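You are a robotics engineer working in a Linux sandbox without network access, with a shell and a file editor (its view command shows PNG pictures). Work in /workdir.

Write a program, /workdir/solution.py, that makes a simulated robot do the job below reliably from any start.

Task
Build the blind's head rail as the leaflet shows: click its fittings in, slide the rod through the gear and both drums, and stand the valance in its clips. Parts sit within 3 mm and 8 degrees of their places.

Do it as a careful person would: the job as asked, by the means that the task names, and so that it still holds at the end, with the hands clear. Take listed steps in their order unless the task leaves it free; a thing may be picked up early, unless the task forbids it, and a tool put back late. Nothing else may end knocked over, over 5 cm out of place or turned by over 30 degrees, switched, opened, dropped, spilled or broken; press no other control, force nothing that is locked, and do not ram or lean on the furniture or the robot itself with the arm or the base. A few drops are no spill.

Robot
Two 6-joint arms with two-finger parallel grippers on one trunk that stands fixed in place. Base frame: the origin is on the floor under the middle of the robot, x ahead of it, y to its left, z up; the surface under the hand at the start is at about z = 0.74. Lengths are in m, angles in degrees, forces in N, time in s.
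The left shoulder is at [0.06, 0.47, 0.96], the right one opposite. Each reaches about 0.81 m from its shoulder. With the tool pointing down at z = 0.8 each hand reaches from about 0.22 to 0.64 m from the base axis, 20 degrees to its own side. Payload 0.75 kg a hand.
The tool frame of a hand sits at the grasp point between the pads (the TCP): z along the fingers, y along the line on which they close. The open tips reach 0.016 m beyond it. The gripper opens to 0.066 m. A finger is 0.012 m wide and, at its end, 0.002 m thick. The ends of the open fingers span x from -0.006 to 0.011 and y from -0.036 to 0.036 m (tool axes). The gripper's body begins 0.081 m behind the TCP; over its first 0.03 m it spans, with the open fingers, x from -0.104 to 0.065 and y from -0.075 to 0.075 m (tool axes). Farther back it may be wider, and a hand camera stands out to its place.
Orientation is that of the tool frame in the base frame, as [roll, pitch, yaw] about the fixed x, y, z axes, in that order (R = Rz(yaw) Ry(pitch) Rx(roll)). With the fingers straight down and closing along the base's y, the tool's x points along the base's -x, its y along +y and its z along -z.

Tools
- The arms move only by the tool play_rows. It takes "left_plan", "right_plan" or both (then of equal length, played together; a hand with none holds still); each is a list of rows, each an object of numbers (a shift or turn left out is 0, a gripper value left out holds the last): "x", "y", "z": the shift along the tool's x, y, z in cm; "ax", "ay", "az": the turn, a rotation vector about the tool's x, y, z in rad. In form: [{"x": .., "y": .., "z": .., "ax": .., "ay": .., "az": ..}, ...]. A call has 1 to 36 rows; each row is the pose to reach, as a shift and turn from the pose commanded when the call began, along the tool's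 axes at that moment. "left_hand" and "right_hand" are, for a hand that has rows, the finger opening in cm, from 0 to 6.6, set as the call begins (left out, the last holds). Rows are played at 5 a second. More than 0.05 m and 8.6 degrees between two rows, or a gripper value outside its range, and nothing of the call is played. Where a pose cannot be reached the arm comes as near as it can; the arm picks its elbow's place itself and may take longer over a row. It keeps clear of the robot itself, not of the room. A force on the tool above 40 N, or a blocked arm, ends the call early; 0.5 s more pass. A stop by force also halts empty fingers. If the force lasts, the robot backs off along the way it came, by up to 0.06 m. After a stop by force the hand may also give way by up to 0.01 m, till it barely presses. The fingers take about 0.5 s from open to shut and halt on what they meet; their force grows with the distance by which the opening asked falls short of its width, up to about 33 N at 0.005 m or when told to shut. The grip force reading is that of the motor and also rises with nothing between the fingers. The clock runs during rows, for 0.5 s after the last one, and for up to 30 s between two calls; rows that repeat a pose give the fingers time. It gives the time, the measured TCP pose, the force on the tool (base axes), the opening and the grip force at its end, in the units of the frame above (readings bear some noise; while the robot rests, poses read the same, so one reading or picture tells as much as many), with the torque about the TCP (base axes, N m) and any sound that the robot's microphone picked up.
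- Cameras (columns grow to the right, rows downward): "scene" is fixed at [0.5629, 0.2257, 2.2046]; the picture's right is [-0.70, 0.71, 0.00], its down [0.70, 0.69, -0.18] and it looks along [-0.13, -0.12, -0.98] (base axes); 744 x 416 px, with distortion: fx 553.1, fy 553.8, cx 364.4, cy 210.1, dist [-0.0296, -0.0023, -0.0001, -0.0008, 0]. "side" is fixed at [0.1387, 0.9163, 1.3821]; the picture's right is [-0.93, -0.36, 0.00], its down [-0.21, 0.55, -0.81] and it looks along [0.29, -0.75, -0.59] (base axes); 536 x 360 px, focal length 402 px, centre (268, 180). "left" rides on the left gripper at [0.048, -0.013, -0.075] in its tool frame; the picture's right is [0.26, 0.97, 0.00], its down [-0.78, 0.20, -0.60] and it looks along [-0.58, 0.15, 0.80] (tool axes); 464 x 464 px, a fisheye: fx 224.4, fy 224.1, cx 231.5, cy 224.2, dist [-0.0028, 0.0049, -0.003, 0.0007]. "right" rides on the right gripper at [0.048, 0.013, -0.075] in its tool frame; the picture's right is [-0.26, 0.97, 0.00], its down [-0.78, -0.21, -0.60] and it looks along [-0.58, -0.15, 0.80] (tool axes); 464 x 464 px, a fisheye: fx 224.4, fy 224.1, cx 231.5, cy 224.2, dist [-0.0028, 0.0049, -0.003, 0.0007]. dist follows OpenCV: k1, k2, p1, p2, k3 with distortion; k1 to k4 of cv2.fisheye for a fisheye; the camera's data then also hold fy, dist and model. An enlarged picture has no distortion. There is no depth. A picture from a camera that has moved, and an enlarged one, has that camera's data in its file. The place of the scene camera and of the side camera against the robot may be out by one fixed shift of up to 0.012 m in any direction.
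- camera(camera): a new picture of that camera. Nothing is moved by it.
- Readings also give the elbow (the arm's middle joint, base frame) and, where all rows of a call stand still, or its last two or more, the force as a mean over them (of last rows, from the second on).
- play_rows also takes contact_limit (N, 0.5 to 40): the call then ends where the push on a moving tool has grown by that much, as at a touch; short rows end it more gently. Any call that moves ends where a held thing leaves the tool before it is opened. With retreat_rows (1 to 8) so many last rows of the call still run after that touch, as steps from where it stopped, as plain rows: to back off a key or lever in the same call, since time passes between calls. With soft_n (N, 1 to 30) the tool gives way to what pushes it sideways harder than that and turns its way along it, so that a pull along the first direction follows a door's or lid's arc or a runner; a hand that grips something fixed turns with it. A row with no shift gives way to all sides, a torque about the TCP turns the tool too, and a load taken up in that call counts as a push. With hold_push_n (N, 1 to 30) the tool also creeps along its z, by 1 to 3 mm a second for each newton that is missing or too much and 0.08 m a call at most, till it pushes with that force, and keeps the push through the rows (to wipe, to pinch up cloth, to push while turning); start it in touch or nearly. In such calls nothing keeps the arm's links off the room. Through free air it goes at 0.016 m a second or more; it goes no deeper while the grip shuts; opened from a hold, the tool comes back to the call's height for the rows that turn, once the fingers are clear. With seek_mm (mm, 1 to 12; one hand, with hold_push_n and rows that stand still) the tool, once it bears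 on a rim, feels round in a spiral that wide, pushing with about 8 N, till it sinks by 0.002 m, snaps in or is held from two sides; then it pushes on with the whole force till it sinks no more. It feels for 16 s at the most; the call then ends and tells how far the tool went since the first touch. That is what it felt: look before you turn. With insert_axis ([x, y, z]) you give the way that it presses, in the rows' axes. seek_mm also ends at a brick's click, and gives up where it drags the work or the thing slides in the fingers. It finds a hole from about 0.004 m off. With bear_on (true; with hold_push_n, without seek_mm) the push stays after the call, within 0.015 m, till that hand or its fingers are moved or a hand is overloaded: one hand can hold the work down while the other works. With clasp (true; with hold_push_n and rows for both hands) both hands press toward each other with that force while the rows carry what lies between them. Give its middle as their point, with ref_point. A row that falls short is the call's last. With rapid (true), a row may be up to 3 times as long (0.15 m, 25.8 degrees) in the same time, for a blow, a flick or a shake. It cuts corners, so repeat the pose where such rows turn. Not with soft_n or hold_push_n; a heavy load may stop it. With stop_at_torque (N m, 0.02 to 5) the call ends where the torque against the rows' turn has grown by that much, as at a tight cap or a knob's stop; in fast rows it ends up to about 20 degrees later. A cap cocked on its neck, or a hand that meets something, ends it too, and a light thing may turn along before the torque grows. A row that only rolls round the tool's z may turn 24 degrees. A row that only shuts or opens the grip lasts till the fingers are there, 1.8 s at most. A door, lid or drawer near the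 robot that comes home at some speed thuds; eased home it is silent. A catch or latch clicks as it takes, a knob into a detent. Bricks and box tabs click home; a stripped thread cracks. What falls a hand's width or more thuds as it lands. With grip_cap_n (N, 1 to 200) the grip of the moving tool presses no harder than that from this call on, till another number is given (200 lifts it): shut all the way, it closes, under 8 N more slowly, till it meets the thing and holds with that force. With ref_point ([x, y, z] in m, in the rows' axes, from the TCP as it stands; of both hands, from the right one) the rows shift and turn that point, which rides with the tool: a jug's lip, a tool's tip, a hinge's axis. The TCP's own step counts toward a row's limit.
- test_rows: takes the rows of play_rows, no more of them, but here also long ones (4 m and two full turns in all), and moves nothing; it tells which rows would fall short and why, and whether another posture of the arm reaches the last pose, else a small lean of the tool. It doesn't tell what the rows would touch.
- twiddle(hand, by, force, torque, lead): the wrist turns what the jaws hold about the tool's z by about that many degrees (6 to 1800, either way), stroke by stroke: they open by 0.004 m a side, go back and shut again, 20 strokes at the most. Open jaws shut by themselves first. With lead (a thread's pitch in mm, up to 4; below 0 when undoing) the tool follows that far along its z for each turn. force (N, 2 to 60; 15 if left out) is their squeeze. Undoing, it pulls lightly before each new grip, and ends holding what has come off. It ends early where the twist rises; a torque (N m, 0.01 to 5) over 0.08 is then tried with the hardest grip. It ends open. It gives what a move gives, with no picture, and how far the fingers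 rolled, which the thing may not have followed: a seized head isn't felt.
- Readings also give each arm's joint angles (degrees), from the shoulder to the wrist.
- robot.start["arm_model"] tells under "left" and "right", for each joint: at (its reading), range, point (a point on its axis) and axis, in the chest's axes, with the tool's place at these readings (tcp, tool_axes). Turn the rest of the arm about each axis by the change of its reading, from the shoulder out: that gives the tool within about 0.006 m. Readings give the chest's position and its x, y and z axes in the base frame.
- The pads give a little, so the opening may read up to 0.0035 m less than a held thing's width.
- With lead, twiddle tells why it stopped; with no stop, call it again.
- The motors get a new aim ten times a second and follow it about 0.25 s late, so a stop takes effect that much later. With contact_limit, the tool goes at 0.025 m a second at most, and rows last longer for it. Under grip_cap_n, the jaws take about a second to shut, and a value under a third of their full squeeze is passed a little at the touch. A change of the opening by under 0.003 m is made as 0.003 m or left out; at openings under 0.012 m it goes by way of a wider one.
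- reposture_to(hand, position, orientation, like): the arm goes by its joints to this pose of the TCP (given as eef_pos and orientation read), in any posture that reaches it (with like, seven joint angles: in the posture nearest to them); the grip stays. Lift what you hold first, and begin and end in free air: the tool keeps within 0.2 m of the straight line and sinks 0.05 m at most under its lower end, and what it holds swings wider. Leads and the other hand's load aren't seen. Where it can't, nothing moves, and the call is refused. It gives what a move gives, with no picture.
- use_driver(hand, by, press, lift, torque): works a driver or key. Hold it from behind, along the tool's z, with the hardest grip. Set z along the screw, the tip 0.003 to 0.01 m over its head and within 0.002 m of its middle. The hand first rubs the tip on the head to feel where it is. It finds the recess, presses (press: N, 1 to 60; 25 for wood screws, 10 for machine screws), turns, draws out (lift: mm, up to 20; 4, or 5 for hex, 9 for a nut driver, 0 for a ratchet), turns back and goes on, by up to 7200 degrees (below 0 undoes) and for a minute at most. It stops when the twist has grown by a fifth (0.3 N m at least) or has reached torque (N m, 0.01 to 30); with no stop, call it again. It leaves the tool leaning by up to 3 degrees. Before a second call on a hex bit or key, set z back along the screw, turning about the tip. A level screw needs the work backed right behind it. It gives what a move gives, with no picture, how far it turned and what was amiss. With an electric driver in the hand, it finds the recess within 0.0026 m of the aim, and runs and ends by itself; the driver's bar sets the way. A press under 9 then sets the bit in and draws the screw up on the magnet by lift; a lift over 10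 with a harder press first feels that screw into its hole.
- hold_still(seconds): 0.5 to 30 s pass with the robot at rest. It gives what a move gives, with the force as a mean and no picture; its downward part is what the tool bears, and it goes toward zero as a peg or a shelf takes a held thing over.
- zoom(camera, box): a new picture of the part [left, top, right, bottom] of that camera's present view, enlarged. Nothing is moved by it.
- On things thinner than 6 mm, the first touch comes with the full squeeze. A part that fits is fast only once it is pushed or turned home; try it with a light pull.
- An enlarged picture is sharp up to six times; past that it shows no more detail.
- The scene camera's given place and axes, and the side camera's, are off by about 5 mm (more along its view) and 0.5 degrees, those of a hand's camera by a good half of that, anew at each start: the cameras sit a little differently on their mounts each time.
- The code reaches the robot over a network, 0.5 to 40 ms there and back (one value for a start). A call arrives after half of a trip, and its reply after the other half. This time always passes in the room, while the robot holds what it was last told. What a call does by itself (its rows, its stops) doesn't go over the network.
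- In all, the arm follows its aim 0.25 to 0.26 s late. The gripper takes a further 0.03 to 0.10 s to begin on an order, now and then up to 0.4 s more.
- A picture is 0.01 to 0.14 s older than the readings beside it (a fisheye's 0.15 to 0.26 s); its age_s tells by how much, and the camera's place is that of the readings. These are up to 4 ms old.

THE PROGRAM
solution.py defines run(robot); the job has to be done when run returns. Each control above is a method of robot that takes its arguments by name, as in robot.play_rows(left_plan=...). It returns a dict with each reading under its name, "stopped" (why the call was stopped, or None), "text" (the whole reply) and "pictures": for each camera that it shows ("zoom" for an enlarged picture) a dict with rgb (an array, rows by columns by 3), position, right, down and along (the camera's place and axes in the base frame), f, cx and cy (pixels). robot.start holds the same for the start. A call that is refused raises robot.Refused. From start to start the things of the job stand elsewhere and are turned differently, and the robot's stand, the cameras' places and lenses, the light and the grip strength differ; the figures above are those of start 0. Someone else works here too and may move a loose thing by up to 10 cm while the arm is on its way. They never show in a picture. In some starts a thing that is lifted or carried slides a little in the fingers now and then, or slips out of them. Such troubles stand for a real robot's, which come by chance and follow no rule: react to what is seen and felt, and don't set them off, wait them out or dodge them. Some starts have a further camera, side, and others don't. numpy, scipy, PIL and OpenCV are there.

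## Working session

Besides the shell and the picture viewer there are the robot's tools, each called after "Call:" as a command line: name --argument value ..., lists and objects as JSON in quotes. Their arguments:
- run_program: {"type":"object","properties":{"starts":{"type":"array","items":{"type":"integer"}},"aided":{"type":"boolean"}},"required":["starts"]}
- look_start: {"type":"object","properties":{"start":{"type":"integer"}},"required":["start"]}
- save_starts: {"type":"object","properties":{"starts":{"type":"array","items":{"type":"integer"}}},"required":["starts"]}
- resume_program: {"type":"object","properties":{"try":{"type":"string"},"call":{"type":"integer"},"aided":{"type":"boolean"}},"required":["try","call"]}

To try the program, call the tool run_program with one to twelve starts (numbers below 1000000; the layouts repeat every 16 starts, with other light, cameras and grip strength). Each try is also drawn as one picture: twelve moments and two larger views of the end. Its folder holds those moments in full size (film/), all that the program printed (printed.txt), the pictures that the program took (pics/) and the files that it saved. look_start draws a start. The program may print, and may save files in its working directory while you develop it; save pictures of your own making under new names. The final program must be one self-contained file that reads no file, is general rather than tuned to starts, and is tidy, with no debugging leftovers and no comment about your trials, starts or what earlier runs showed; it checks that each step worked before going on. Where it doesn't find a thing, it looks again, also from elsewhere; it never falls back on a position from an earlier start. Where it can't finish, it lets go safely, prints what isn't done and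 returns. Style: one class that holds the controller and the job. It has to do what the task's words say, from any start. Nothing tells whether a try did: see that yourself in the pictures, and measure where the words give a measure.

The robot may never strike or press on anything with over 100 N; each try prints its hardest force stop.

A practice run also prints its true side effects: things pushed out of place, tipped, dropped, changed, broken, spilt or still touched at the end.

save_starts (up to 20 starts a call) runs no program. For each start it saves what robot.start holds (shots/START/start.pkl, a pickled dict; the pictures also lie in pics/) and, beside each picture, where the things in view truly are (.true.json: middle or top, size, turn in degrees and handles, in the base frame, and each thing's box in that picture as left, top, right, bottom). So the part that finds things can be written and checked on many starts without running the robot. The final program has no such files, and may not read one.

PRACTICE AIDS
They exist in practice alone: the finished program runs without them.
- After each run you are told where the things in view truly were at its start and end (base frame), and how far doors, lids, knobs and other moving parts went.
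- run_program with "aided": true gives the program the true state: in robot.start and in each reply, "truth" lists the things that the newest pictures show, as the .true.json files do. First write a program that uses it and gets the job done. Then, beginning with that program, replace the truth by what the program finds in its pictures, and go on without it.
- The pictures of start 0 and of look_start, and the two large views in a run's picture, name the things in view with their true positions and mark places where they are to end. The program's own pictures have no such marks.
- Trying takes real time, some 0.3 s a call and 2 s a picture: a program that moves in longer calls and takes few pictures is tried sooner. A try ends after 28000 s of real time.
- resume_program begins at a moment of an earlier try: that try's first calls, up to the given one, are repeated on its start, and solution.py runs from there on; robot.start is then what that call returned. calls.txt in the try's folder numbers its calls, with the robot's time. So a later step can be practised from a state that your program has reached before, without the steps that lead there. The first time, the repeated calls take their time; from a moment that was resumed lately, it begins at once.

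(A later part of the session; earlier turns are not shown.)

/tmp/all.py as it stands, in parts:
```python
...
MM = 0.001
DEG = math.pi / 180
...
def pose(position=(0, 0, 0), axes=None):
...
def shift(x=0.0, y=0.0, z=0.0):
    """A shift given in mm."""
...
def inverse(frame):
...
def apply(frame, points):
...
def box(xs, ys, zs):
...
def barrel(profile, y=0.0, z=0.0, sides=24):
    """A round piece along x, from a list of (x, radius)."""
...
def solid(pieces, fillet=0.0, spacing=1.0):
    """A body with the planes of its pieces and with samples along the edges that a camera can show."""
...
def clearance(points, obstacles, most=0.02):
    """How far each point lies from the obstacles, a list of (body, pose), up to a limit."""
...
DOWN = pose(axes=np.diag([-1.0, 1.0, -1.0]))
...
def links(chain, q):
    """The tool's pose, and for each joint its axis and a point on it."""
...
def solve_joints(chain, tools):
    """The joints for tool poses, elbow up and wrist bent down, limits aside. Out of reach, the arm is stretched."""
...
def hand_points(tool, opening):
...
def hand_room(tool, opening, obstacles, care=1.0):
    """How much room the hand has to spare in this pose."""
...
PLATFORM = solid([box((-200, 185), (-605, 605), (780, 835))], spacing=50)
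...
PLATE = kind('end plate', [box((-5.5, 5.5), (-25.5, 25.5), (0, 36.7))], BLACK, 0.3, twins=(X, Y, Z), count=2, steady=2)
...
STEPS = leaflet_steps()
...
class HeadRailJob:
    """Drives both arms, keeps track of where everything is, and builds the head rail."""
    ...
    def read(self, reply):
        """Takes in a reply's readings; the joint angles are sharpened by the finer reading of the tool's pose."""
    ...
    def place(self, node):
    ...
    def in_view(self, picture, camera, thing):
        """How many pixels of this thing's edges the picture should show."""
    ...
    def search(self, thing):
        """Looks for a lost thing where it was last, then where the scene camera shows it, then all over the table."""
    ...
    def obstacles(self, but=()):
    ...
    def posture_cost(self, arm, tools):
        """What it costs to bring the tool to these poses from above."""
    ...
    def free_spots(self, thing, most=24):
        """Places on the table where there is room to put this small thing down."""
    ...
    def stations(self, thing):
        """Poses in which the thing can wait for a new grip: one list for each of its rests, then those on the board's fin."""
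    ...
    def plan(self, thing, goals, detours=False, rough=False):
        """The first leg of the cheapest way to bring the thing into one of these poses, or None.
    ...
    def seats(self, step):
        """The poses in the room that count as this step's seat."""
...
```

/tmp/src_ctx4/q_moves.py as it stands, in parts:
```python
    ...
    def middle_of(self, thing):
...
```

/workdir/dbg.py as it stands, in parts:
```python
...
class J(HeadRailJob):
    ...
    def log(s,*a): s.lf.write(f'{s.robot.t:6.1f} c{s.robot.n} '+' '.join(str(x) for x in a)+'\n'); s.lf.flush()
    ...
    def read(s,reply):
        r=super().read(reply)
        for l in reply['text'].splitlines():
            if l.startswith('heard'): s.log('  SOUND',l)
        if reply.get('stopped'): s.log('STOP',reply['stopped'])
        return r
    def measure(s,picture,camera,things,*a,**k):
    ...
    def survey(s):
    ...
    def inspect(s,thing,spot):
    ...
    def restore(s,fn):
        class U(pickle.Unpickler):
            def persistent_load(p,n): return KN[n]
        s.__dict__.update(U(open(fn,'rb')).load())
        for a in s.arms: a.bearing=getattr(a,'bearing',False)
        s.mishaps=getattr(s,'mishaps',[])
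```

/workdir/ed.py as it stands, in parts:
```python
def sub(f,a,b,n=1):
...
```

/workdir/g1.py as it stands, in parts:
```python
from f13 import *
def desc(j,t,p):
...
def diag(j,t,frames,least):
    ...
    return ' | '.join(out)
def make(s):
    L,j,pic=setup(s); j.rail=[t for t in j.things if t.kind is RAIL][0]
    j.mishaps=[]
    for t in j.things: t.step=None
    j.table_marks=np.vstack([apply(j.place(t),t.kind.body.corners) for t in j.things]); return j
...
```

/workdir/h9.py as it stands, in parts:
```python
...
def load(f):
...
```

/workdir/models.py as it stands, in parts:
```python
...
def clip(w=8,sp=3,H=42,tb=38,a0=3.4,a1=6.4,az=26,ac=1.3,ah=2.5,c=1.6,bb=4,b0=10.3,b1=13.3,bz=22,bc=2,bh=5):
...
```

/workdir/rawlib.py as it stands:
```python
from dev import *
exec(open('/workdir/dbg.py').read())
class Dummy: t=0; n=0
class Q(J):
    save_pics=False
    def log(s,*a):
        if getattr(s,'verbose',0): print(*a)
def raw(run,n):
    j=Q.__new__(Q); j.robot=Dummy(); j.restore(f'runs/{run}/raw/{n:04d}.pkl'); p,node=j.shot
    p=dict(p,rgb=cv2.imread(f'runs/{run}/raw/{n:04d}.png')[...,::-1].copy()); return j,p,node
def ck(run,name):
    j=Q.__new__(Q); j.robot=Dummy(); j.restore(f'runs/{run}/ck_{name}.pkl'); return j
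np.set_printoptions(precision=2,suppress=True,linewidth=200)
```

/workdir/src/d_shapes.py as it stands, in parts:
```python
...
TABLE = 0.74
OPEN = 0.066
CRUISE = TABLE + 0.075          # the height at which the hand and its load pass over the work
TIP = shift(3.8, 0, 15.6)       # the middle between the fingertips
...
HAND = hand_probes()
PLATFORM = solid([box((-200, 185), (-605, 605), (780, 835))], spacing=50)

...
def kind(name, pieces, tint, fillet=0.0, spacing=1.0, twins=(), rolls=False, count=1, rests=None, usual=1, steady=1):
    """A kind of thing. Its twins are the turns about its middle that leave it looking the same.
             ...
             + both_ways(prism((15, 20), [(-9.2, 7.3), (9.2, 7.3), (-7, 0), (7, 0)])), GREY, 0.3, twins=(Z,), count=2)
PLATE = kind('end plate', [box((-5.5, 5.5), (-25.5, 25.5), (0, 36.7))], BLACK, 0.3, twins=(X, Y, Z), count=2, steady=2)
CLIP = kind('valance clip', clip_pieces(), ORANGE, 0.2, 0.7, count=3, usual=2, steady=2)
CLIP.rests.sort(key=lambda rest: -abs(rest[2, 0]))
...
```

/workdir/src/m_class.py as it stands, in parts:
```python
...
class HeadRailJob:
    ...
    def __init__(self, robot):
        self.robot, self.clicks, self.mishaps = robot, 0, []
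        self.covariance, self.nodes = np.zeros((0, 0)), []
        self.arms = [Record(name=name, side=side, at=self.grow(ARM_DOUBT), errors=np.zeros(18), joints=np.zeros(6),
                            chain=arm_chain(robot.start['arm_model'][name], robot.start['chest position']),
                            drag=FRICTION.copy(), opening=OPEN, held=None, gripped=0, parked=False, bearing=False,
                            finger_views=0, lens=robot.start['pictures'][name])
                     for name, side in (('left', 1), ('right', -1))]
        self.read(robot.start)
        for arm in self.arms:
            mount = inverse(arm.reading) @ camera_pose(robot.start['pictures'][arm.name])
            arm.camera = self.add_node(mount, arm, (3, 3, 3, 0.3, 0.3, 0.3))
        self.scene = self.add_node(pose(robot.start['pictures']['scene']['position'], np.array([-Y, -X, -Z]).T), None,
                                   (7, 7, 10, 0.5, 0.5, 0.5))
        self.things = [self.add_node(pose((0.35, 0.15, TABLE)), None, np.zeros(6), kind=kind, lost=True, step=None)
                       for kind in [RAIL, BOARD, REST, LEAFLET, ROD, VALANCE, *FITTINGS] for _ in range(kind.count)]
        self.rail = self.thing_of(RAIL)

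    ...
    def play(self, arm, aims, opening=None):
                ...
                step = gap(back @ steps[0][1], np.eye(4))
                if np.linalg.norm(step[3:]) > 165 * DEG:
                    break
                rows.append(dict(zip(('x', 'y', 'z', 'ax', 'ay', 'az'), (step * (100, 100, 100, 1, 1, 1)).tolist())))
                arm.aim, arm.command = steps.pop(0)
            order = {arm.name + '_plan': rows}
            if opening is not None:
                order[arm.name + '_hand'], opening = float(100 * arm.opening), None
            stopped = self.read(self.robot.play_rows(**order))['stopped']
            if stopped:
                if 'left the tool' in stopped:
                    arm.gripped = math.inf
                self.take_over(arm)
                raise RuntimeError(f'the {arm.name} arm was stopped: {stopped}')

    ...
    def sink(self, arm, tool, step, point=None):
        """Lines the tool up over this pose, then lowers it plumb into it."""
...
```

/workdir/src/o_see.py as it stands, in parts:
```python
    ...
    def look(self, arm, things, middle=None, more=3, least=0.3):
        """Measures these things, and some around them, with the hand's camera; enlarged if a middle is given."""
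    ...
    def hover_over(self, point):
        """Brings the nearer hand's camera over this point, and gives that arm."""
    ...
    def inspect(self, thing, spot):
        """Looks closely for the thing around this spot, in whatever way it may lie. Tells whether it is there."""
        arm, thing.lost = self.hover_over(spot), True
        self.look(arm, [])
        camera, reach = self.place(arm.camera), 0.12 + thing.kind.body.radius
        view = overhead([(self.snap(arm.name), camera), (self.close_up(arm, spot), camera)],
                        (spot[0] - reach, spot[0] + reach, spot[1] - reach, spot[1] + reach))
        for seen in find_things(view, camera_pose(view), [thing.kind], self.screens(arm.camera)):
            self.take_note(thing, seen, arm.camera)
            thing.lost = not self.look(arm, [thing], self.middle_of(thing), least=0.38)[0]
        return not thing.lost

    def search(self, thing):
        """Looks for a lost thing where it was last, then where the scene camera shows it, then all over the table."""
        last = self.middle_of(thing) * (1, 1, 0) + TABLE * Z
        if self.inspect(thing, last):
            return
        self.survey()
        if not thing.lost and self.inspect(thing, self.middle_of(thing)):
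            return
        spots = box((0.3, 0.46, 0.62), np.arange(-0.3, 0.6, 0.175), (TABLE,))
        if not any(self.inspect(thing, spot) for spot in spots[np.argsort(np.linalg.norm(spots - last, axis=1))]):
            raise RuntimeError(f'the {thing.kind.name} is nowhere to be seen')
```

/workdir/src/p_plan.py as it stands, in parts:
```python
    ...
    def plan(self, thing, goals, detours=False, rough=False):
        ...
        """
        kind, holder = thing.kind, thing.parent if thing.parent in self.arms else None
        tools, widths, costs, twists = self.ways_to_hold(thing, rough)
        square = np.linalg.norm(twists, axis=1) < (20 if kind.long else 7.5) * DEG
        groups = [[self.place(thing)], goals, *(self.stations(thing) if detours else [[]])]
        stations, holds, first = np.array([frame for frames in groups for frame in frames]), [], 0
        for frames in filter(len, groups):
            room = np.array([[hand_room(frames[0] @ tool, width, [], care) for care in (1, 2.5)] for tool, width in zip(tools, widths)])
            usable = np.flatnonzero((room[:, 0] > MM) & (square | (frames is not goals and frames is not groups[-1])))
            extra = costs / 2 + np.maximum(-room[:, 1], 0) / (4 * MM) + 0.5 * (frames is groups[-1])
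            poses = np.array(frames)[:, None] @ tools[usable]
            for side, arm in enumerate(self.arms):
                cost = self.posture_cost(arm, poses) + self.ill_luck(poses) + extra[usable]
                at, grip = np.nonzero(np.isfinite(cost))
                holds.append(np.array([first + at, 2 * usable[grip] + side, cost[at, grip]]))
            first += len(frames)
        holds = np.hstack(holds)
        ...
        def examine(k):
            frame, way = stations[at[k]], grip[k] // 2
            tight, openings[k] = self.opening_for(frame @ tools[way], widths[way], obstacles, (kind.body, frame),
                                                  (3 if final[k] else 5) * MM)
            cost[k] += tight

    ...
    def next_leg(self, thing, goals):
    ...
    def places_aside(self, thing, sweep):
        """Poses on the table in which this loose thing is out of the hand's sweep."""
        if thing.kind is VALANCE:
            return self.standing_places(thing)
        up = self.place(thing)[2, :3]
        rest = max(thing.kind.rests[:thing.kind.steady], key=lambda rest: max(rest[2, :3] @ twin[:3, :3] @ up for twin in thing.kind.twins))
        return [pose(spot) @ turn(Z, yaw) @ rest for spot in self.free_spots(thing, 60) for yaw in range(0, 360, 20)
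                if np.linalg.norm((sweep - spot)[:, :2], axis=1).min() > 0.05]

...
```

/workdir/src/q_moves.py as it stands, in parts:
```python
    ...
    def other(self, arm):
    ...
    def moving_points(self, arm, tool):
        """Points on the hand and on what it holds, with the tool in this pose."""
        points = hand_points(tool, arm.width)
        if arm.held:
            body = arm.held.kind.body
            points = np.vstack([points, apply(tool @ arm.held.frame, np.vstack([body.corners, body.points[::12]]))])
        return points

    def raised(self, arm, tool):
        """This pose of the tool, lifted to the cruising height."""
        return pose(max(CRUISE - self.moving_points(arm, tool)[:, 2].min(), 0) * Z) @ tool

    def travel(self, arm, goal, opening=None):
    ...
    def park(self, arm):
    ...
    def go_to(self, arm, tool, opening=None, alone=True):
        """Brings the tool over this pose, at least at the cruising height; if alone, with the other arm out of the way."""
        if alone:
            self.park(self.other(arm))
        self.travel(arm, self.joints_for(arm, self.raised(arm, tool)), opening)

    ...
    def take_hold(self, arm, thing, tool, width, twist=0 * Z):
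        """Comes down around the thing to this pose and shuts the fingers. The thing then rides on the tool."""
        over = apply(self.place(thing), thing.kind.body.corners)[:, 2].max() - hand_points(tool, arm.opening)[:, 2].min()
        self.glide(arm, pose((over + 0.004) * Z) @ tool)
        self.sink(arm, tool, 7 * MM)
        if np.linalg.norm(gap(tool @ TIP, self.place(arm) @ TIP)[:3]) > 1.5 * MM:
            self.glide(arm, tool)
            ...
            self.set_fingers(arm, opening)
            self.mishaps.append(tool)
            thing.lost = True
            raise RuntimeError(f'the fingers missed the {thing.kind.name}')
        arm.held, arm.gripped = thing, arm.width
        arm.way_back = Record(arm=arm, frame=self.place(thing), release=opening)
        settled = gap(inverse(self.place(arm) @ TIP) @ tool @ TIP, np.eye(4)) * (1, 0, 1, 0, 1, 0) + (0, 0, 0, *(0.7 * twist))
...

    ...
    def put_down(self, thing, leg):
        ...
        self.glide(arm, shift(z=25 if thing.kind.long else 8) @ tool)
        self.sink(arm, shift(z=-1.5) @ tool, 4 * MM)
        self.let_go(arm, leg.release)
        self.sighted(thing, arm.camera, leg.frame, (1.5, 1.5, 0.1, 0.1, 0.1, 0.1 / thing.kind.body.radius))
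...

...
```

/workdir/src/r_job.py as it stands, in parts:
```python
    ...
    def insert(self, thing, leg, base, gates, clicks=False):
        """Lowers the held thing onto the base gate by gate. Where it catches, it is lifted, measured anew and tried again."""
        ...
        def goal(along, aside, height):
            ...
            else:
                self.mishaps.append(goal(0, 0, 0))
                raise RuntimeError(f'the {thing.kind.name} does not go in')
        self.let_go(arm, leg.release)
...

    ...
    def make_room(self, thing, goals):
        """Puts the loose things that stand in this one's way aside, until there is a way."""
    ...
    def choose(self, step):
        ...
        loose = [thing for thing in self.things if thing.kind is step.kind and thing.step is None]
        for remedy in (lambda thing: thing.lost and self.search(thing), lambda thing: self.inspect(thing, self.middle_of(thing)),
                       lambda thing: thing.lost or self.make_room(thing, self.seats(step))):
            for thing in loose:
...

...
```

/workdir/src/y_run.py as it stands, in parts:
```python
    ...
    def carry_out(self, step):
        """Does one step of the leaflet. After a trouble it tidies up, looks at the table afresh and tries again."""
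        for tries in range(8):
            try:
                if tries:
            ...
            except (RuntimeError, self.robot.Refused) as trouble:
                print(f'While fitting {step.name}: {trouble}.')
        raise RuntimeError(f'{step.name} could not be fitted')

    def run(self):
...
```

```bash
cd /workdir && head -14 runs/028_start63/probe.txt | cut -c1-400; grep -v "^[0-9]" runs/028_start63/probe.txt | sed 's/[0-9.]\+/N/g' | cut -c1-220 | sort | uniq -c | sort -rn | head -14
```

```text
1 [0.3 0.3 0.7] [-42.4  18.8 133.5   0.   27.7  99.3]
every row is in reach
2 [0.3 0.5 0.8] [ -3.8   5.3 144.9   0.   29.9 -15.9]
every row is in reach
3 [0.3 0.2 0.8] [-56.9  18.  126.5  29.1  33.7 -91.2]
every row is in reach
4 [0.2 0.4 0.8] [ -18.6   10.1  142.1    2.4   47.5 -136.3]
every row is in reach
5 [0.3 0.3 0.8] [-35.2  19.1 129.9   1.3  43.5 -66.5]
every row is in reach
6 [0.3 0.6 0.8] [ 27.9  17.3 133.8   6.1  30.1 -31.5]
every row is in reach
7 [0.3 0.6 0.8] [ 32.8  24.  126.4   6.7  51.4  -5.1]
every row is in reach
   1381 every row is in reach
     80 left hand would fall short: row N, N, N, N, N, N, N (row N: joint N at its end (N is at the shoulder); short by N m and N degrees; another posture of the arm reaches the last pose)
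      8 left hand would fall short: row N, N (row N: the arm would meet the robot's body; short by N m and N degrees; no clear posture reaches the last pose from here; it does with the tool turned by [-N, N, N] degrees about the
      8 left hand would fall short: row N (row N: the arm would meet the robot's body; short by N m and N degrees; no clear posture reaches the last pose from here; it does with the tool turned by [-N, N, N] degrees about the ba
      4 left hand would fall short: row N (row N: the arm would meet the robot's body; short by N m and N degrees; no clear posture reaches the last pose from here; it does with the tool turned by [N, N, N] degrees about the bas
      3 left hand would fall short: row N, N, N (row N: the arm would meet the robot's body; short by N m and N degrees; no clear posture reaches the last pose from here; it does with the tool turned by [N, N, N] degrees about t
      3 left hand would fall short: row N, N, N (row N: the arm would meet the robot's body; short by N m and N degrees; no clear posture reaches the last pose from here; it does with the tool turned by [-N, N, N] degrees about 
      1 left hand would fall short: row N, N, N, N, N, N, N (row N: joint N at its end (N is at the shoulder); short by N m and N degrees; no clear posture reaches the last pose from here; it does with the tool turned by [N, -N,
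      1 left hand would fall short: row N, N, N, N, N, N, N (row N: joint N at its end (N is at the shoulder); short by N m and N degrees; no clear posture reaches the last pose from here; it does with the tool turned by [-N, N,
      1 left hand would fall short: row N, N, N, N, N, N (row N: the arm would meet the robot's body; short by N m and N degrees; no clear posture reaches the last pose from here; it does with the tool turned by [-N, N, -N] degr
      1 left hand would fall short: row N, N, N, N, N, N (row N: the arm would meet the robot's body; short by N m and N degrees; another posture of the arm reaches the last pose)
      1 left hand would fall short: row N, N, N, N, N (row N: the arm would meet the robot's body; short by N m and N degrees; no clear posture reaches the last pose from here; it does with the tool turned by [-N, N, N] degrees 
      1 left hand would fall short: row N, N, N, N, N (row N: the arm would meet the robot's body; short by N m and N degrees; no clear posture reaches the last pose from here; it does with the tool turned by [-N, -N, -N] degree
      1 left hand would fall short: row N, N, N, N (row N: the arm would meet the robot's body; short by N m and N degrees; no clear posture reaches the last pose from here; it does with the tool turned by [N, N, N] degrees abou
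```

```bash
cd /workdir && cat > h13.py <<'E'
from rawlib import *
import re
j=ck('027_start63','prep'); arm=j.arms[0]
D=pickle.load(open('runs/028_start63/probe.pkl','rb'))
P=[];
for T,q,t in D:
    if 'every row' in t: P.append((T,q,0,0))
    elif 'would meet' in t:
        rows=[int(x) for x in re.search(r'row ([\d, ]+) \(',t)[1].split(',')]
        h=dict(zip(range(4,11),(90,60,45,30,20,10,0))).get(rows[0],99); P.append((T,q,1,h))
print(len(P))
def feats(T,q):
    _,axes,pts=links(arm.chain,q); sh,el,wr=pts[0],pts[2],pts[3]
    back=apply(T,(-0.104,0,-0.11)); H=hand_points(T,0.066); 
    r=np.linalg.norm((H-sh)[:,:2],axis=1); k=r.argmin()
    return np.array([np.linalg.norm((wr-sh)[:2]),wr[2],np.linalg.norm((back-sh)[:2]),back[0],back[2],r[k],H[k,2],clearance(H,[(PLATFORM,np.eye(4))],0.1).min()])/MM
for T,q,b,h in P:
    if b: print(h,(T[:3,3]/MM).round(),(q/DEG).round(),feats(shift(z=h)@T,solve_joints(arm.chain,shift(z=h)@T)).round())
F=np.array([feats(T,q) for T,q,b,h in P if not b]); print(F.min(0))
pickle.dump(P,open('/tmp/P.pkl','wb'))
E
python3 h13.py; grep -m3 -B1 "at its end" runs/028_start63/probe.txt | cut -c1-200
```

```text
1417
30 [222. 518. 767.] [  3.   9. 154.  25.  29. 135.] [195. 990.  87. 146. 911.  75. 901.   4.]
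60 [207. 277. 756.] [-34.  25. 132. -31.  48. -35.] [297. 988. 312. 341. 859. 185. 907.  -7.]
10 [232. 619. 765.] [ 41.  11. 147.   0.  22. 108.] [227. 974. 218. 272. 885. 148. 856.  -8.]
20 [197. 661. 773.] [  40.   13.  145.   34.   31. -122.] [240. 983. 265. 158. 928. 158. 866.  -7.]
10 [213. 643. 769.] [ 49.  10. 146.   0.  23.  86.] [231. 978. 260. 296. 889. 156. 860.  -8.]
10 [246. 477. 791.] [   2.   -1.  155.    0.   26. -148.] [ 187. 1001.  112.  156.  911.   94.  895.   12.]
45 [255. 499. 760.] [   8.    9.  153.    0.   17. -159.] [ 197. 1005.  106.  153.  915.   94.  899.   31.]
0 [267. 394. 764.] [-20.  10. 149.   0.  21. 159.] [221. 964. 129. 163. 874. 117. 858.  23.]
0 [247. 421. 787.] [ -15.    1.  154.    0.   25. -152.] [193. 987. 113. 171. 897.  97. 881.   3.]
0 [248. 515. 785.] [   9.    3.  152.   10.   27. -159.] [200. 984. 121. 156. 902. 104. 885.  20.]
20 [237. 532. 790.] [ 19.  -1. 155.  -0.  25. 159.] [ 184. 1010.   96.  156.  919.   83.  933.    3.]
10 [239. 479. 795.] [  3.  -3. 156.   0.  27. -98.] [ 179. 1005.  195.  220.  915.  103.  886.   -1.]
0 [253. 447. 790.] [ -5.  -2. 158.  -7.  17. -84.] [171. 988. 207. 248. 895. 110. 884.   2.]
20 [240. 183. 771.] [-60.  20. 126.   6.  30.  21.] [327. 990. 427. 238. 904. 265. 877.  -8.]
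10 [270. 446. 774.] [  10.   10.  149.  -36.   31. -133.] [220. 974. 112. 170. 889. 108. 880.  32.]
0 [259. 435. 778.] [ -10.    5.  152.    0.   23. -154.] [202. 978. 118. 175. 888. 103. 872.  18.]
0 [243. 509. 793.] [  10.   -1.  155.    4.   27. -106.] [188. 993. 195. 205. 906. 109. 875.  -2.]
0 [244. 511. 786.] [ 13.   1. 155.   0.  24. 121.] [188. 985. 162. 211. 896. 111. 867.  -5.]
10 [239. 538. 762.] [ 21.   8. 154.   0.  17. 118.] [191. 971. 170. 226. 882. 113. 853.  -7.]
20 [219. 567. 779.] [ 21.  11. 145.  15.  41. 102.] [238. 988. 187. 246. 899. 131. 898.  -7.]
20 [224. 510. 785.] [ 14.  -2. 159.  -1.  23.   8.] [ 168. 1005.  272.  327.  916.  102.  895.   11.]
10 [198. 654. 778.] [ 53.   8. 146.   0.  26. -94.] [230. 988. 246. 111. 898. 155. 869.  -5.]
10 [221. 444. 772.] [ -5.   5. 156.  -7.  25.  15.] [182. 981. 276. 333. 883. 104. 862.   2.]
0 [241. 164. 772.] [-59.  24. 119.   0.  37.  17.] [356. 972. 456. 266. 882. 287. 845.  -7.]
10 [247. 457. 790.] [  -4.   -0.  155.    0.   26. -151.] [188. 999. 109. 160. 910.  92. 894.  11.]
20 [243. 508. 761.] [ 12.   8. 155.   0.  16. 139.] [187. 981. 127. 179. 891. 107. 875.  -4.]
0 [240. 114. 779.] [-63.  28. 109.   0.  43.  16.] [399. 979. 499. 259. 889. 330. 852.  -8.]
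10 [235. 318. 780.] [ -41.    8.  146.    0.   26. -130.] [232. 990. 183. 236. 900. 160. 871.  -7.]
45 [184. 640. 780.] [ 76.  18. 140. -32.  49. -63.] [262. 995. 232.  56. 877. 151. 908.  -2.]
30 [238. 440. 759.] [-11.   9. 155.   6.  18.  90.] [188. 989. 201. 210. 896. 107. 872.  -7.]
0 [247. 341. 760.] [-35.  12. 147.   0.  21.  83.] [227. 959. 262. 200. 870. 150. 841.  -2.]
0 [245. 472. 763.] [   0.    7.  156.    0.   17. -100.] [185. 963. 196. 227. 873. 108. 844.  -2.]
60 [238. 449. 770.] [   3.    4.  159.  -32.   16. -130.] [ 166. 1027.   76.  132.  928.   65.  946.   21.]
10 [247. 557. 764.] [  25.    9.  151.    0.   19. -150.] [207. 973. 128. 144. 884. 112. 868.  29.]
0 [249. 512. 760.] [ 12.   9. 154.   0.  17. -68.] [194. 959. 251. 266. 870. 114. 841.   2.]
0 [237. 167. 786.] [-62.  27. 110.   5.  55.  40.] [392. 981. 452. 213. 873. 299. 878.  -8.]
[161.66 876.43 119.78  52.47 758.65  96.23 742.18  -6.34]
38 [0.3 0.2 0.8] [-57.   19.6 129.   15.1  31.4 133.8]
left hand would fall short: row 4, 5, 6, 7, 8, 9, 10 (row 4: joint 6 at its end (1 is at the shoulder); short by 0.011 m and 40.0 degrees; another posture of the arm reaches the last pose)
--
43 [0.3 0.7 0.7] [  45.3   21.7  126.2   -1.6   38.8 -145.7]
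left hand would fall short: row 4, 5, 6, 7, 8, 9, 10 (row 4: joint 6 at its end (1 is at the shoulder); short by 0.009 m and 40.0 degrees; another posture of the arm reaches the last pose)
--
47 [0.3 0.2 0.8] [-49.5  13.9 132.8   0.   33.3 148.1]
left hand would fall short: row 4, 5, 6, 7, 8, 9, 10 (row 4: joint 6 at its end (1 is at the shoulder); short by 0.009 m and 34.0 degrees; another posture of the arm reaches the last pose)
```

```bash
cd /workdir && awk '/CHECKPOINT s9/,0' runs/027_start64/log.txt | cut -c1-170 | head -90
```

```text
 872.2 c410 CHECKPOINT s9 rail [505.3  76.7 740.3]
 872.2 c410 PICK plat right w56 o66 tw16 legs2 cost9.4 [298.7 -66.3 745.5] z [ 1.6  6.9 -7.1]
 895.1 c414   look89 plat73[-0.3 -0.1  0.2] rail49[-0.6  0.2  0.5] boar63 cove53
 900.3 c417   sink 2 [-0.9 -0.9 11.9] -> [-0.8 -1.7 -0.6 -0.3 -0.1  0.2] 0.73
 903.0 c419   fingers 0.0 -> 49.9
 905.9 c421   SHIFT plat held [-10.8   0.2  -5.3  -0.6 -14.9  -3.5]
 905.9 c421   look90 plat56[-0. -0.  0.]
 905.9 c421   in hand [ -9.6  -0.9  -0.4  -7.5 -15.1 -12.4]
 905.9 c421 TROUBLE no way was found to bring the end plate on
 909.9 c423 PUT plat [307.8 -50.2 745.5]
 915.0 c425   look91 plat32[-0.1 -0.1  0.1] rail65[ 1.9 -1.8 -0.8] boar69 cove48
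 923.9 c430   sink 4 [ 1.5 -5.   9.9] -> [ 3.1 -2.7  5.4 -0.8 -0.2 -0.3] 0.94
 925.2 c431   fingers 66.0 -> 65.3
 929.0 c432 SURVEY
 939.4 c444   lost []
 939.4 c444 PICK plat right w56 o66 tw16 legs2 cost9.4 [298.7 -66.2 745.5] z [ 1.6  6.9 -7.1]
 959.0 c447   look92 plat71[4.5 2.8 1.3] rail45[0.2 1.3 2. ] boar63 cove51
 966.3 c452   sink 4 [-1.4 -1.5 11.7] -> [-1.7 -1.2 -1.2 -0.3  0.   0.6] 0.81
 969.0 c454   fingers 0.0 -> 50.2
 971.9 c456   SHIFT plat held [ -9.5   0.3  -8.3  -1.3 -15.2  -5.3]
 971.9 c456   look93 plat58[-0.1  0.   0. ]
 971.9 c456   in hand [ -6.4  -1.4  -3.7  -8.3 -14.9 -14.3]
 971.9 c456 TROUBLE no way was found to bring the end plate on
 976.0 c458 PUT plat [311.9 -48.8 745.5]
 981.5 c460   SHIFT plat held [ 1.2  0.1  3.6  0.   5.3 -0. ]
 981.5 c460   look94 plat42[-0. -0. -0.] rail66[ 1.7 -0.8  0.1] boar65 cove47
 990.2 c465   sink 4 [ -6.  -21.   10.6] -> [ -7.7 -21.3   4.9  -7.2   3.6  -0.1] 0.81
 991.6 c466   fingers 66.0 -> 65.6
 996.9 c467 SURVEY
1007.4 c479   NOTE plat [303.2 -64.9 745.5] -> [299.4 -81.7 745.5] up [-1.  0. -0.] f0.77 c0.87 m5.8
1007.4 c479   lost []
1007.4 c479 PICK plat right w56 o66 tw16 legs2 cost8.6 [299.4 -81.7 745.5] z [ 1.5  6.9 -7.1]
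1025.9 c482   look95 plat74[-2.3  0.3  0.1] rail40[-1.8  0.8  0.4] boar59 vala69
1034.0 c487   sink 4 [ 3.7 -6.8 24.3] -> [ 3.  -6.3 10.2 -2.3  0.1 -0.2] 0.81
1037.1 c489   fingers 0.0 -> 0.0
1038.6 c490   fingers 66.0 -> 66.0
1038.6 c490 TROUBLE the fingers missed the end plate
1042.7 c492 INSPECT plat [298.6 -81.9 740. ]
1048.0 c494   look96 rail48[-0.4  1.1  0.4] boar63[-0.5  1.   0.6] rest51
1048.0 c496   NOTE plat [298.7 -82.  745.5] -> [275.  -75.4 745.5] up [-1.  0. -0.] f0.41 c0.63 m1.8
1048.0 c497   look97 plat48[-0.4 -0.   0.2] rail54[-0.   0.2  0.3] boar66 rest46
1048.0 c497   -> True
1048.0 c497 INSPECT plat [274.8 -75.8 745.5]
1055.1 c499   look98 rail47[0.3 0.5 0.4] boar62[0.3 0.5 0.2] vala44
1055.1 c501   NOTE plat [274.7 -75.9 745.5] -> [275.9 -76.2 745.5] up [-1.  0.  0.] f0.37 c0.51 m1.5
1055.1 c502   look99 plat32[ 0. -0.  0.] rail44[0.1 0.3 0. ] boar65 rest50
1055.1 c502   -> False
1055.1 c502 TROUBLE no way was found to bring the right end plate to its place
1058.5 c504 INSPECT plat [275.9 -76.6 740. ]
1060.4 c506   look100 rail47[0.3 0.6 0.4] boar62[0.3 0.6 0.4] vala44
1060.4 c508   NOTE plat [275.9 -76.6 745.5] -> [275.6 -76.9 745.5] up [-1. -0.  0.] f0.41 c0.56 m1.8
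1060.4 c509   look101 plat37[ 0. -0. -0.] rail37[-0.   0.1 -0.1] boar67 rest49
1060.4 c509   -> False
1060.4 c509 SURVEY
1071.8 c521   NOTE plat [275.7 -77.1 745.5] -> [276.1 -76.5 745.5] up [-1.  0. -0.] f0.72 c0.72 m5.3
1071.8 c521   lost []
1071.8 c521 INSPECT plat [276.1 -76.5 745.5]
1086.5 c524   look102 rail48[-0.3  0.7  0.2] boar63[-0.2  0.8  0.3] vala41
1086.5 c526   NOTE plat [276.1 -76.5 745.5] -> [275.7 -77.2 745.5] up [-1.  0.  0.] f0.42 c0.55 m1.9
1086.5 c527   look103 plat31[ 0.   0.  -0.1] rail34[ 0.1  0.1 -0.1] boar66 rest49
1086.5 c527   -> False
1086.5 c527 INSPECT plat [ 300. -125.  740.]
1089.4 c529   look104 rail47[-0.1  0.1  0.6] boar70[-0.1  0.1  0.6] rest41
1089.4 c531   NOTE plat [275.7 -77.3 745.5] -> [276.8 -77.7 745.5] up [-1. -0.  0.] f0.45 c0.60 m2.4
1089.4 c532   look105 plat45[-0.1  0.2  0.2] rail51[-0.2  0.   0.2] boar71 rest40
1089.4 c532   -> True
1089.4 c532 INSPECT plat [276.8 -77.5 745.5]
1096.6 c534   look106 rail48[0.3 0.  0.3] boar64[0.4 0.1 0.2] vala43
1096.6 c536   NOTE plat [276.9 -77.5 745.5] -> [276.  -77.3 745.5] up [-1. -0.  0.] f0.38 c0.56 m1.5
1096.6 c537   look107 plat37[ 0.   0.  -0.1] rail34[ 0.   0.1 -0.1] boar66 rest48
1096.6 c537   -> False
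1096.6 c537 TROUBLE no way was found to bring the right end plate to its place
1100.0 c539 INSPECT plat [276.  -77.5 740. ]
1101.9 c541   look108 rail47[-0.1 -0.6 -0.5] boar64[-0.1 -0.6 -0.7] vala41
1101.9 c543   NOTE plat [276.  -77.4 745.5] -> [277.  -76.  745.5] up [-1. -0.  0.] f0.39 c0.55 m1.6
1101.9 c544   look109 plat35[ 0.  0. -0.] rail30[0.1 0.1 0. ] boar62 rest51
1101.9 c544   -> False
1101.9 c544 SURVEY
1113.3 c556   NOTE plat [277.  -76.2 745.5] -> [276.1 -76.5 745.5] up [-1.  0. -0.] f0.72 c0.72 m5.3
1113.3 c556   lost []
1113.3 c556 INSPECT plat [276.1 -76.5 745.5]
1128.2 c559   look110 rail47[ 0.3 -0.3 -0.1] boar64[ 0.4 -0.2 -0.2] vala40
1128.2 c561   NOTE plat [276.1 -76.6 745.5] -> [277.1 -76.5 745.5] up [-1. -0. -0.] f0.40 c0.48 m1.7
1128.2 c562   look111 plat29[ 0.   0.  -0.1] rail36[ 0.1  0.2 -0.1] boar66 rest49
1128.2 c562   -> False
1128.2 c562 INSPECT plat [ 300. -125.  740.]
1131.1 c564   look112 rail46[-1.3 -1.5 -2. ] boar69[-1.3 -1.6 -2.1] rest40
1131.1 c566   NOTE plat [277.1 -76.5 745.5] -> [277.9 -75.5 745.5] up [-1.  0. -0.] f0.36 c0.62 m1.5
1131.1 c567   look113 plat43[-0.2  0.2 -0.5] rail43[ 0.9  0.2 -0.3] boar61 rest26
1131.1 c567   -> True
```

```bash
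cd /workdir && cat > h12.py <<'E'
from rawlib import *
import time,collections
exec(open('g1.py').read().split('def make')[0].replace('from f13 import *',''))
for run in ('027_start64','027_start67'):
    j=ck(run,'s9'); step=STEPS[10]
    t=[t for t in j.things if t.kind is PLATE and t.step is None][0]
    print(run,j.place(t)[:3],[a.errors[:6]/DEG for a in j.arms])
    print('here',diag(j,t,[j.place(t)],5*MM)); print('seat',diag(j,t,j.seats(step),3*MM))
    sp=j.free_spots(t); print(len(sp),(sp[:,:2]*100).round().astype(int).tolist())
    print(desc(j,t,j.plan(t,j.seats(step),True)))
    print([r[2,:3] for r in PLATE.rests])
E
python3 h12.py | sed 's/np.float64//g'
```

```text
027_start64 [[ 0.   -0.87 -0.49  0.31]
 [ 0.    0.49 -0.87 -0.05]
 [ 1.   -0.    0.    0.75]] [array([ 0.43,  0.02, -0.35, -2.73,  1.29, -0.74]), array([ 0.51,  0.21, -0.7 , -2.77,  4.57,  2.35])]
here l reach65 free53 [(37, 0), (37, 8), (37, 15), (37, 23)] | r reach53 free46 [(37, 0), (37, 7), (37, 8), (37, 15)]
seat l reach0 free0 [] | r reach354 free78 [(11, 0), (11, 7), (11, 8), (11, 15)]
24 [[35, -5], [39, -11], [34, -10], [39, -16], [62, -19], [51, 38], [51, -23], [39, -21], [46, -23], [56, -23], [48, 42], [43, 42], [53, 43], [52, -28], [50, 47], [45, 47], [40, 46], [42, 51], [38, 40], [56, 36], [47, 35], [31, -2], [58, -7], [58, -12]]
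NONE
[array([-1.,  0.,  0.]), array([0., 0., 1.]), array([-0.,  1., -0.])]
027_start67 [[ 0.   -0.51 -0.86  0.28]
 [-0.    0.86 -0.51 -0.22]
 [ 1.    0.   -0.    0.75]] [array([-0.4 ,  0.14, -0.26,  2.49,  0.22,  1.78]), array([ 2.28, -0.21,  0.05, -5.99, -1.26, -0.36])]
here l reach0 free0 [] | r reach79 free42 [(37, 0), (37, 8), (37, 15), (37, 23)]
seat l reach0 free0 [] | r reach472 free109 [(11, 0), (11, 7), (11, 8), (11, 15)]
24 [[42, 37], [47, 37], [37, 37], [32, 37], [27, 36], [51, 40], [42, 42], [37, 42], [47, 43], [29, 41], [33, 45], [42, 47], [47, 48], [37, 48], [42, 52], [27, -21], [25, -9], [25, -16], [52, 35], [43, -22], [38, -22], [58, -12], [57, 8], [35, -7]]
NONE
[array([-1.,  0.,  0.]), array([0., 0., 1.]), array([-0.,  1., -0.])]
```

```bash
cd /workdir && cat > h12.py <<'E'
from rawlib import *
import time,collections
exec(open('g1.py').read().split('def make')[0].replace('from f13 import *',''))
for run in ('027_start64','027_start67'):
    j=ck(run,'s9'); step=STEPS[10]
    t=[t for t in j.things if t.kind is PLATE and t.step is None][0]
    n=[0]; o=HeadRailJob.opening_for
    def cnt(*a): n[0]+=1; return o(*a)
    j.opening_for=cnt
    t0=time.time(); print(desc(j,t,j.plan(t,j.seats(step),True)),n,time.time()-t0)
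    G=PLATE.grips; st=j.stations(t); ob=j.obstacles([t])
    for arm in j.arms:
        S=[]
        for frames in ([j.place(t)],st[0],st[1],j.seats(step)):
            room=np.array([hand_room(frames[0]@T,w,[]) for T,w in zip(G.tools,G.widths)])
            c=j.posture_cost(arm,np.array(frames)[:,None]@G.tools); ok=np.isfinite(c)&(room>MM)
            S.append(ok); print(arm.name,len(frames),ok.any(0).sum(),ok.sum())
        both=np.flatnonzero(S[1].any(0)&S[2].any(0)); print(' lying&standing',len(both),[(int(G.widths[g]/MM),int(np.arccos(-(st[0][0]@G.tools[g])[2,2])/DEG),int(S[1][:,g].sum()),int(S[2][:,g].sum())) for g in both])
E
python3 h12.py | sed 's/np.float64//g'
```

```text
NONE [472] 1.140272617340088
left 1 65 65
left 432 120 23132
left 432 266 49876
left 2 0 0
 lying&standing 11 [(51, 29, 191, 132), (51, 37, 193, 148), (51, 37, 191, 145), (51, 45, 190, 166), (51, 52, 142, 192), (51, 45, 163, 191), (51, 52, 143, 192), (51, 45, 163, 195), (51, 29, 191, 134), (51, 37, 192, 147), (51, 45, 188, 167)]
right 1 53 53
right 432 120 18558
right 432 266 39298
right 2 278 354
 lying&standing 11 [(51, 29, 142, 99), (51, 37, 126, 110), (51, 37, 131, 108), (51, 45, 120, 120), (51, 52, 108, 129), (51, 45, 120, 119), (51, 52, 108, 135), (51, 45, 118, 122), (51, 29, 141, 99), (51, 37, 124, 110), (51, 45, 116, 123)]
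NONE [551] 1.2426717281341553
left 1 0 0
left 432 120 31222
left 432 266 67770
left 2 0 0
 lying&standing 11 [(51, 29, 280, 154), (51, 37, 285, 179), (51, 37, 286, 176), (51, 45, 285, 203), (51, 52, 171, 286), (51, 45, 199, 290), (51, 52, 170, 284), (51, 45, 197, 290), (51, 29, 281, 156), (51, 37, 285, 181), (51, 45, 284, 213)]
right 1 79 79
right 432 120 11692
right 432 266 25222
right 2 278 472
 lying&standing 11 [(51, 29, 100, 62), (51, 37, 101, 70), (51, 37, 101, 69), (51, 45, 97, 83), (51, 52, 70, 102), (51, 45, 82, 96), (51, 52, 68, 104), (51, 45, 80, 98), (51, 29, 100, 62), (51, 37, 100, 74), (51, 45, 96, 84)]
```

```bash
cd /workdir && awk '/CHECKPOINT s12/,0' runs/027_start70/log.txt | cut -c1-170 | head -30; grep CHECKPOINT runs/027_start70/log.txt
```

```text
1331.4 c635 CHECKPOINT s12 rail [520.6  29.6 740.3]
1331.4 c635 INSPECT clip [688.9 112.2 747.9]
1351.2 c640   look134 rail71[-0.9  0.3 -0.5] rest58[-1.1  0.5 -0.4] vala93
1351.2 c642   -> False
1351.2 c642 TROUBLE no way was found to bring the right valance clip to its place
1354.1 c644 INSPECT clip [688.8 112.2 740. ]
1355.8 c646   look135 rail72[ 1.1 -0.5  0.3] rest56[ 1.  -0.6  0.3] vala92
1355.8 c648   -> False
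1355.8 c648 SURVEY
1364.6 c659   NOTE clip [688.8 112.2 747.9] -> [688.7 112.2 747.9] up [1. 0. 0.] f0.62 c0.52 m4.9
1364.6 c659   lost []
1364.6 c659 INSPECT clip [688.7 112.2 747.9]
1376.1 c662   look136 rail73[ 0.1 -0.1 -0.1] rest60[ 0.  -0.  -0.1] vala90
1376.1 c664   -> False
1376.1 c664 INSPECT clip [620.  50. 740.]
1378.4 c666   look137 rail65[-0.6 -0.3  0.1] boar64[-0.7 -0.7  0.3] rest59
1378.4 c668   -> False
1378.4 c668 INSPECT clip [620. 225. 740.]
1381.2 c670   look138 rail69[-0.4  0.9 -0.7] vala93[-0.5  0.7 -0.7] rest63
1381.2 c672   -> False
1381.2 c672 INSPECT clip [460.  50. 740.]
1384.5 c674   look139 rail60[ 0.5 -0.8  0.6] boar66[ 0.5 -0.9  0.3] rest53
1384.5 c676   -> False
1384.5 c676 INSPECT clip [ 620. -125.  740.]
1403.1 c681   look140 rail50[ 0.9 -0.3 -0.7] lock56[ 0.2 -0.3 -0.6] vala84
1403.1 c683   -> False
1403.1 c683 INSPECT clip [460. 225. 740.]
1421.4 c688   look141 boar68[0.2 0.3 0.2] rail63[0.2 0.2 0.2] rest61
1421.4 c690   -> False
1421.4 c690 INSPECT clip [620. 400. 740.]
 143.2 c54 CHECKPOINT prep rail [523.4  27.4 740. ]
 210.6 c91 CHECKPOINT s0 rail [521.9  28.7 740. ]
 262.8 c120 CHECKPOINT s1 rail [522.1  28.8 740.1]
 328.7 c157 CHECKPOINT s2 rail [521.2  28.6 740.1]
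 561.2 c245 CHECKPOINT s3 rail [522.   30.7 740.1]
 602.5 c263 CHECKPOINT s4 rail [522.1  29.9 740.2]
 679.7 c302 CHECKPOINT s5 rail [522.3  30.  740.2]
 731.4 c329 CHECKPOINT s6 rail [522.4  30.2 740.2]
 775.6 c349 CHECKPOINT s7 rail [522.   30.9 740.2]
 914.9 c423 CHECKPOINT s8 rail [521.2  30.1 740.2]
1005.2 c471 CHECKPOINT s9 rail [520.6  30.1 740.2]
1136.3 c536 CHECKPOINT s10 rail [519.6  28.3 740.3]
1235.4 c588 CHECKPOINT s11 rail [519.5  29.4 740.3]
1331.4 c635 CHECKPOINT s12 rail [520.6  29.6 740.3]
```

View /workdir/runs/027_start70/film.png

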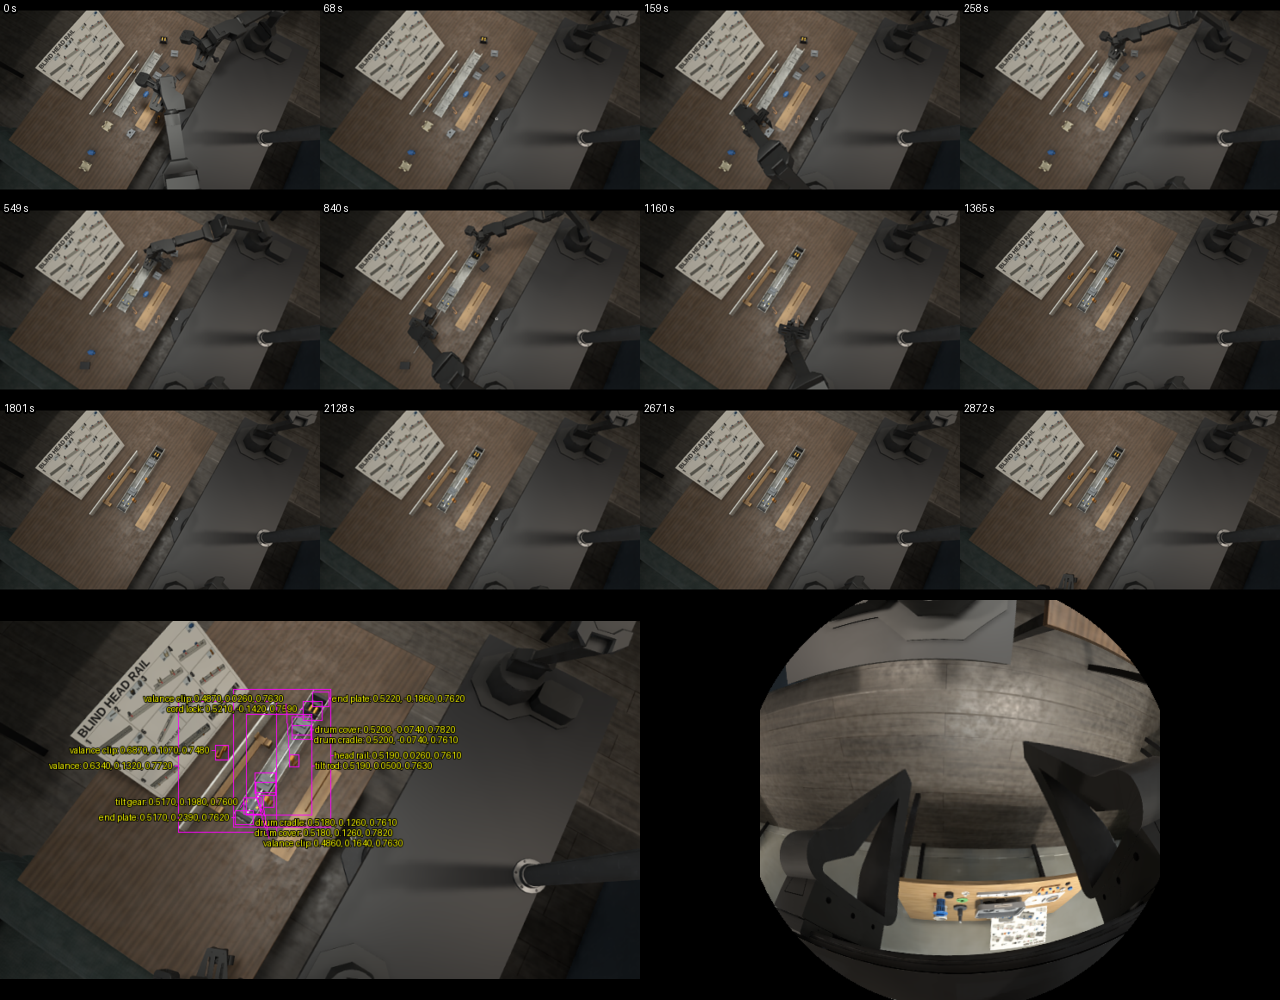

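```bash
cd /workdir && python3 - <<'E'
from ed import *
sub('m_class.py',"""            stopped = self.read(self.robot.play_rows(**order))['stopped']
            if stopped:
""","""            reply = self.read(self.robot.play_rows(**order))
            stopped = reply['stopped'] or ('out of reach' in reply['text'] and 'out of reach')
            if stopped:
""")
sub('d_shapes.py',"""PLATFORM = solid([box((-200, 185), (-605, 605), (780, 835))], spacing=50)""",
"""ARM_BASES = [barrel([(835, 112), (960, 112)], side * 470, 60, 16)[:, ::-1] for side in (1, -1)]      # with the room they need
PLATFORM = solid([box((-200, 185), (-605, 605), (780, 835)), *ARM_BASES], spacing=50)""")
sub('d_shapes.py',"twins=(X, Y, Z), count=2, steady=2)\n","twins=(X, Y, Z), count=2, steady=3)\nPLATE.rests.insert(1, PLATE.rests[0] @ PLATE.twins[3])\n")
sub('p_plan.py',"""        up = self.place(thing)[2, :3]
        rest = max(thing.kind.rests[:thing.kind.steady], key=lambda rest: max(rest[2, :3] @ twin[:3, :3] @ up for twin in thing.kind.twins))
""","""        rest = max(thing.kind.rests[:thing.kind.steady], key=lambda rest: rest[2, :3] @ self.place(thing)[2, :3])
""")
sub('p_plan.py',"""            usable = np.flatnonzero((room[:, 0] > MM) &""","""            room[-1] += bool(holder) * DROP
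            usable = np.flatnonzero((room[:, 0] > MM) &""")
sub('p_plan.py',"""            frame, way = stations[at[k]], grip[k] // 2
""","""            frame, way = stations[at[k]], grip[k] // 2
            if holder and way == len(tools) - 1 and frame[2, 3] < TABLE + 0.06:
                frame = pose(np.clip(1.5 * MM - hand_room(frame @ tools[way], widths[way], []), 0, DROP) * Z) @ frame
""")
sub('d_shapes.py',"CRUISE = TABLE + 0.075 ","DROP = 0.004                    # how far a thing may fall, where the fingers would meet the table before it does\nCRUISE = TABLE + 0.075 ")
sub('q_moves.py',"""        self.sink(arm, shift(z=-1.5) @ tool, 4 * MM)
""","""        self.sink(arm, pose(max(-hand_room(tool, arm.width, []), -1.5 * MM) * Z) @ tool, 4 * MM)
""")
sub('q_moves.py',"""            self.mishaps.append(tool)
""","")
sub('r_job.py',"""                self.mishaps.append(goal(0, 0, 0))
""","")
sub('q_moves.py',"""        if alone:
            self.park(self.other(arm))
""","""        self.target = tool
        if alone:
            self.park(self.other(arm))
""")
sub('m_class.py',"self.robot, self.clicks, self.mishaps = robot, 0, []","self.robot, self.clicks, self.mishaps, self.target = robot, 0, [], DOWN")
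sub('y_run.py',"""        for tries in range(8):
""","""        self.mishaps = []
        for tries in range(8):
""")
sub('y_run.py',"""                print(f'While fitting {step.name}: {trouble}.')
""","""                print(f'While fitting {step.name}: {trouble}.')
                self.mishaps.append(self.target)
""")
sub('q_moves.py',"arm.way_back = Record(arm=arm, frame=self.place(thing), release=opening)","arm.way_back = Record(arm=arm, frame=self.place(thing), release=opening, tool=tool)")
sub('q_moves.py',"""            if arm.held:
                self.put_down(arm.held, arm.way_back)
""","""            if arm.held:
                thing, leg = arm.held, arm.way_back
                askew = np.isinf(self.posture_cost(arm, leg.frame @ inverse(thing.frame)))
                if askew:
                    lowest = apply(leg.tool @ thing.frame, thing.kind.body.corners)[:, 2].min()
                    leg.frame = pose(max(TABLE - lowest, 0) * Z) @ leg.tool @ thing.frame
                self.put_down(thing, leg)
                thing.lost = askew
""")
sub('o_see.py',"""        \"\"\"Looks closely for the thing around this spot, in whatever way it may lie. Tells whether it is there.\"\"\"
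        arm, thing.lost = self.hover_over(spot), True
        self.look(arm, [])
""","""        \"\"\"Looks closely for the thing around this spot, in whatever way it may lie. Tells whether it is there.

        A thing whose place is known, but hidden from the hand's camera, is left as it is.
        \"\"\"
        arm = self.hover_over(spot)
        if not thing.lost and self.in_view(arm.lens, arm.camera, thing) < 60:
            return True
        thing.lost = True
        self.look(arm, [])
""")
sub('o_see.py',"""            raise RuntimeError(f'the {thing.kind.name} is nowhere to be seen')""","""            self.survey()
            if thing.lost:
                raise RuntimeError(f'the {thing.kind.name} is nowhere to be seen')""")
sub('o_see.py',"Looks for a lost thing where","Looks for the thing where")
sub('r_job.py',"""lambda thing: self.inspect(thing, self.middle_of(thing)),
                       lambda thing: thing.lost or self.make_room(thing, self.seats(step))):""","""self.search,
                       lambda thing: self.make_room(thing, self.seats(step))):""")
s=open('dbg.py').read()
s=s.replace("s.mishaps=getattr(s,'mishaps',[])","s.mishaps=[]; s.target=DOWN")
s=s.replace("        if reply.get('stopped'): s.log('STOP',reply['stopped'])","        if reply.get('stopped'): s.log('STOP',reply['stopped'])\n        if 'out of reach' in reply['text']: s.log('OUT OF REACH')")
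open('dbg.py','w').write(s)
E
cat > h12.py <<'E'
from rawlib import *
import time,collections
exec(open('g1.py').read().split('def make')[0].replace('from f13 import *',''))
print(PLATFORM.low,PLATFORM.high,[r[2,:3] for r in PLATE.rests])
for run,c in (('027_start64','s9'),('027_start67','s9'),('027_start63','prep')):
    j=ck(run,c); step=STEPS[10 if c=='s9' else 0]
    t=[t for t in j.things if t.kind is step.kind and t.step is None][0]
    t0=time.time(); leg=j.next_leg(t,j.seats(step)); print(desc(j,t,leg),time.time()-t0,(j.place(t)@leg.grip)[:3,0])
j,p,n=raw('027_start69',492); j.mishaps=[]; j.table_marks=ck('027_start69','s8').table_marks
t=j.arms[0].held; t0=time.time(); leg=j.next_leg(t,j.seats(STEPS[9])); print(desc(j,t,leg),time.time()-t0)
E
python3 h12.py | sed 's/np.float64//g'
```

```text
[-0.2  -0.6   0.78] [0.18 0.6  0.96] [array([-1.,  0.,  0.]), array([1., 0., 0.]), array([0., 0., 1.]), array([-0.,  1., -0.])]
r3:4.6(w51,0>0) 6.188891172409058 [-0.49 -0.87  0.  ]
r3:4.5(w51,0>0) 5.121116638183594 [-0.86 -0.51 -0.  ]
l3:6.5(w46,0>0) 0.4801783561706543 [-0.84  0.54  0.  ]
l3T0:6.1(w50,45>45) 4.99379301071167
```

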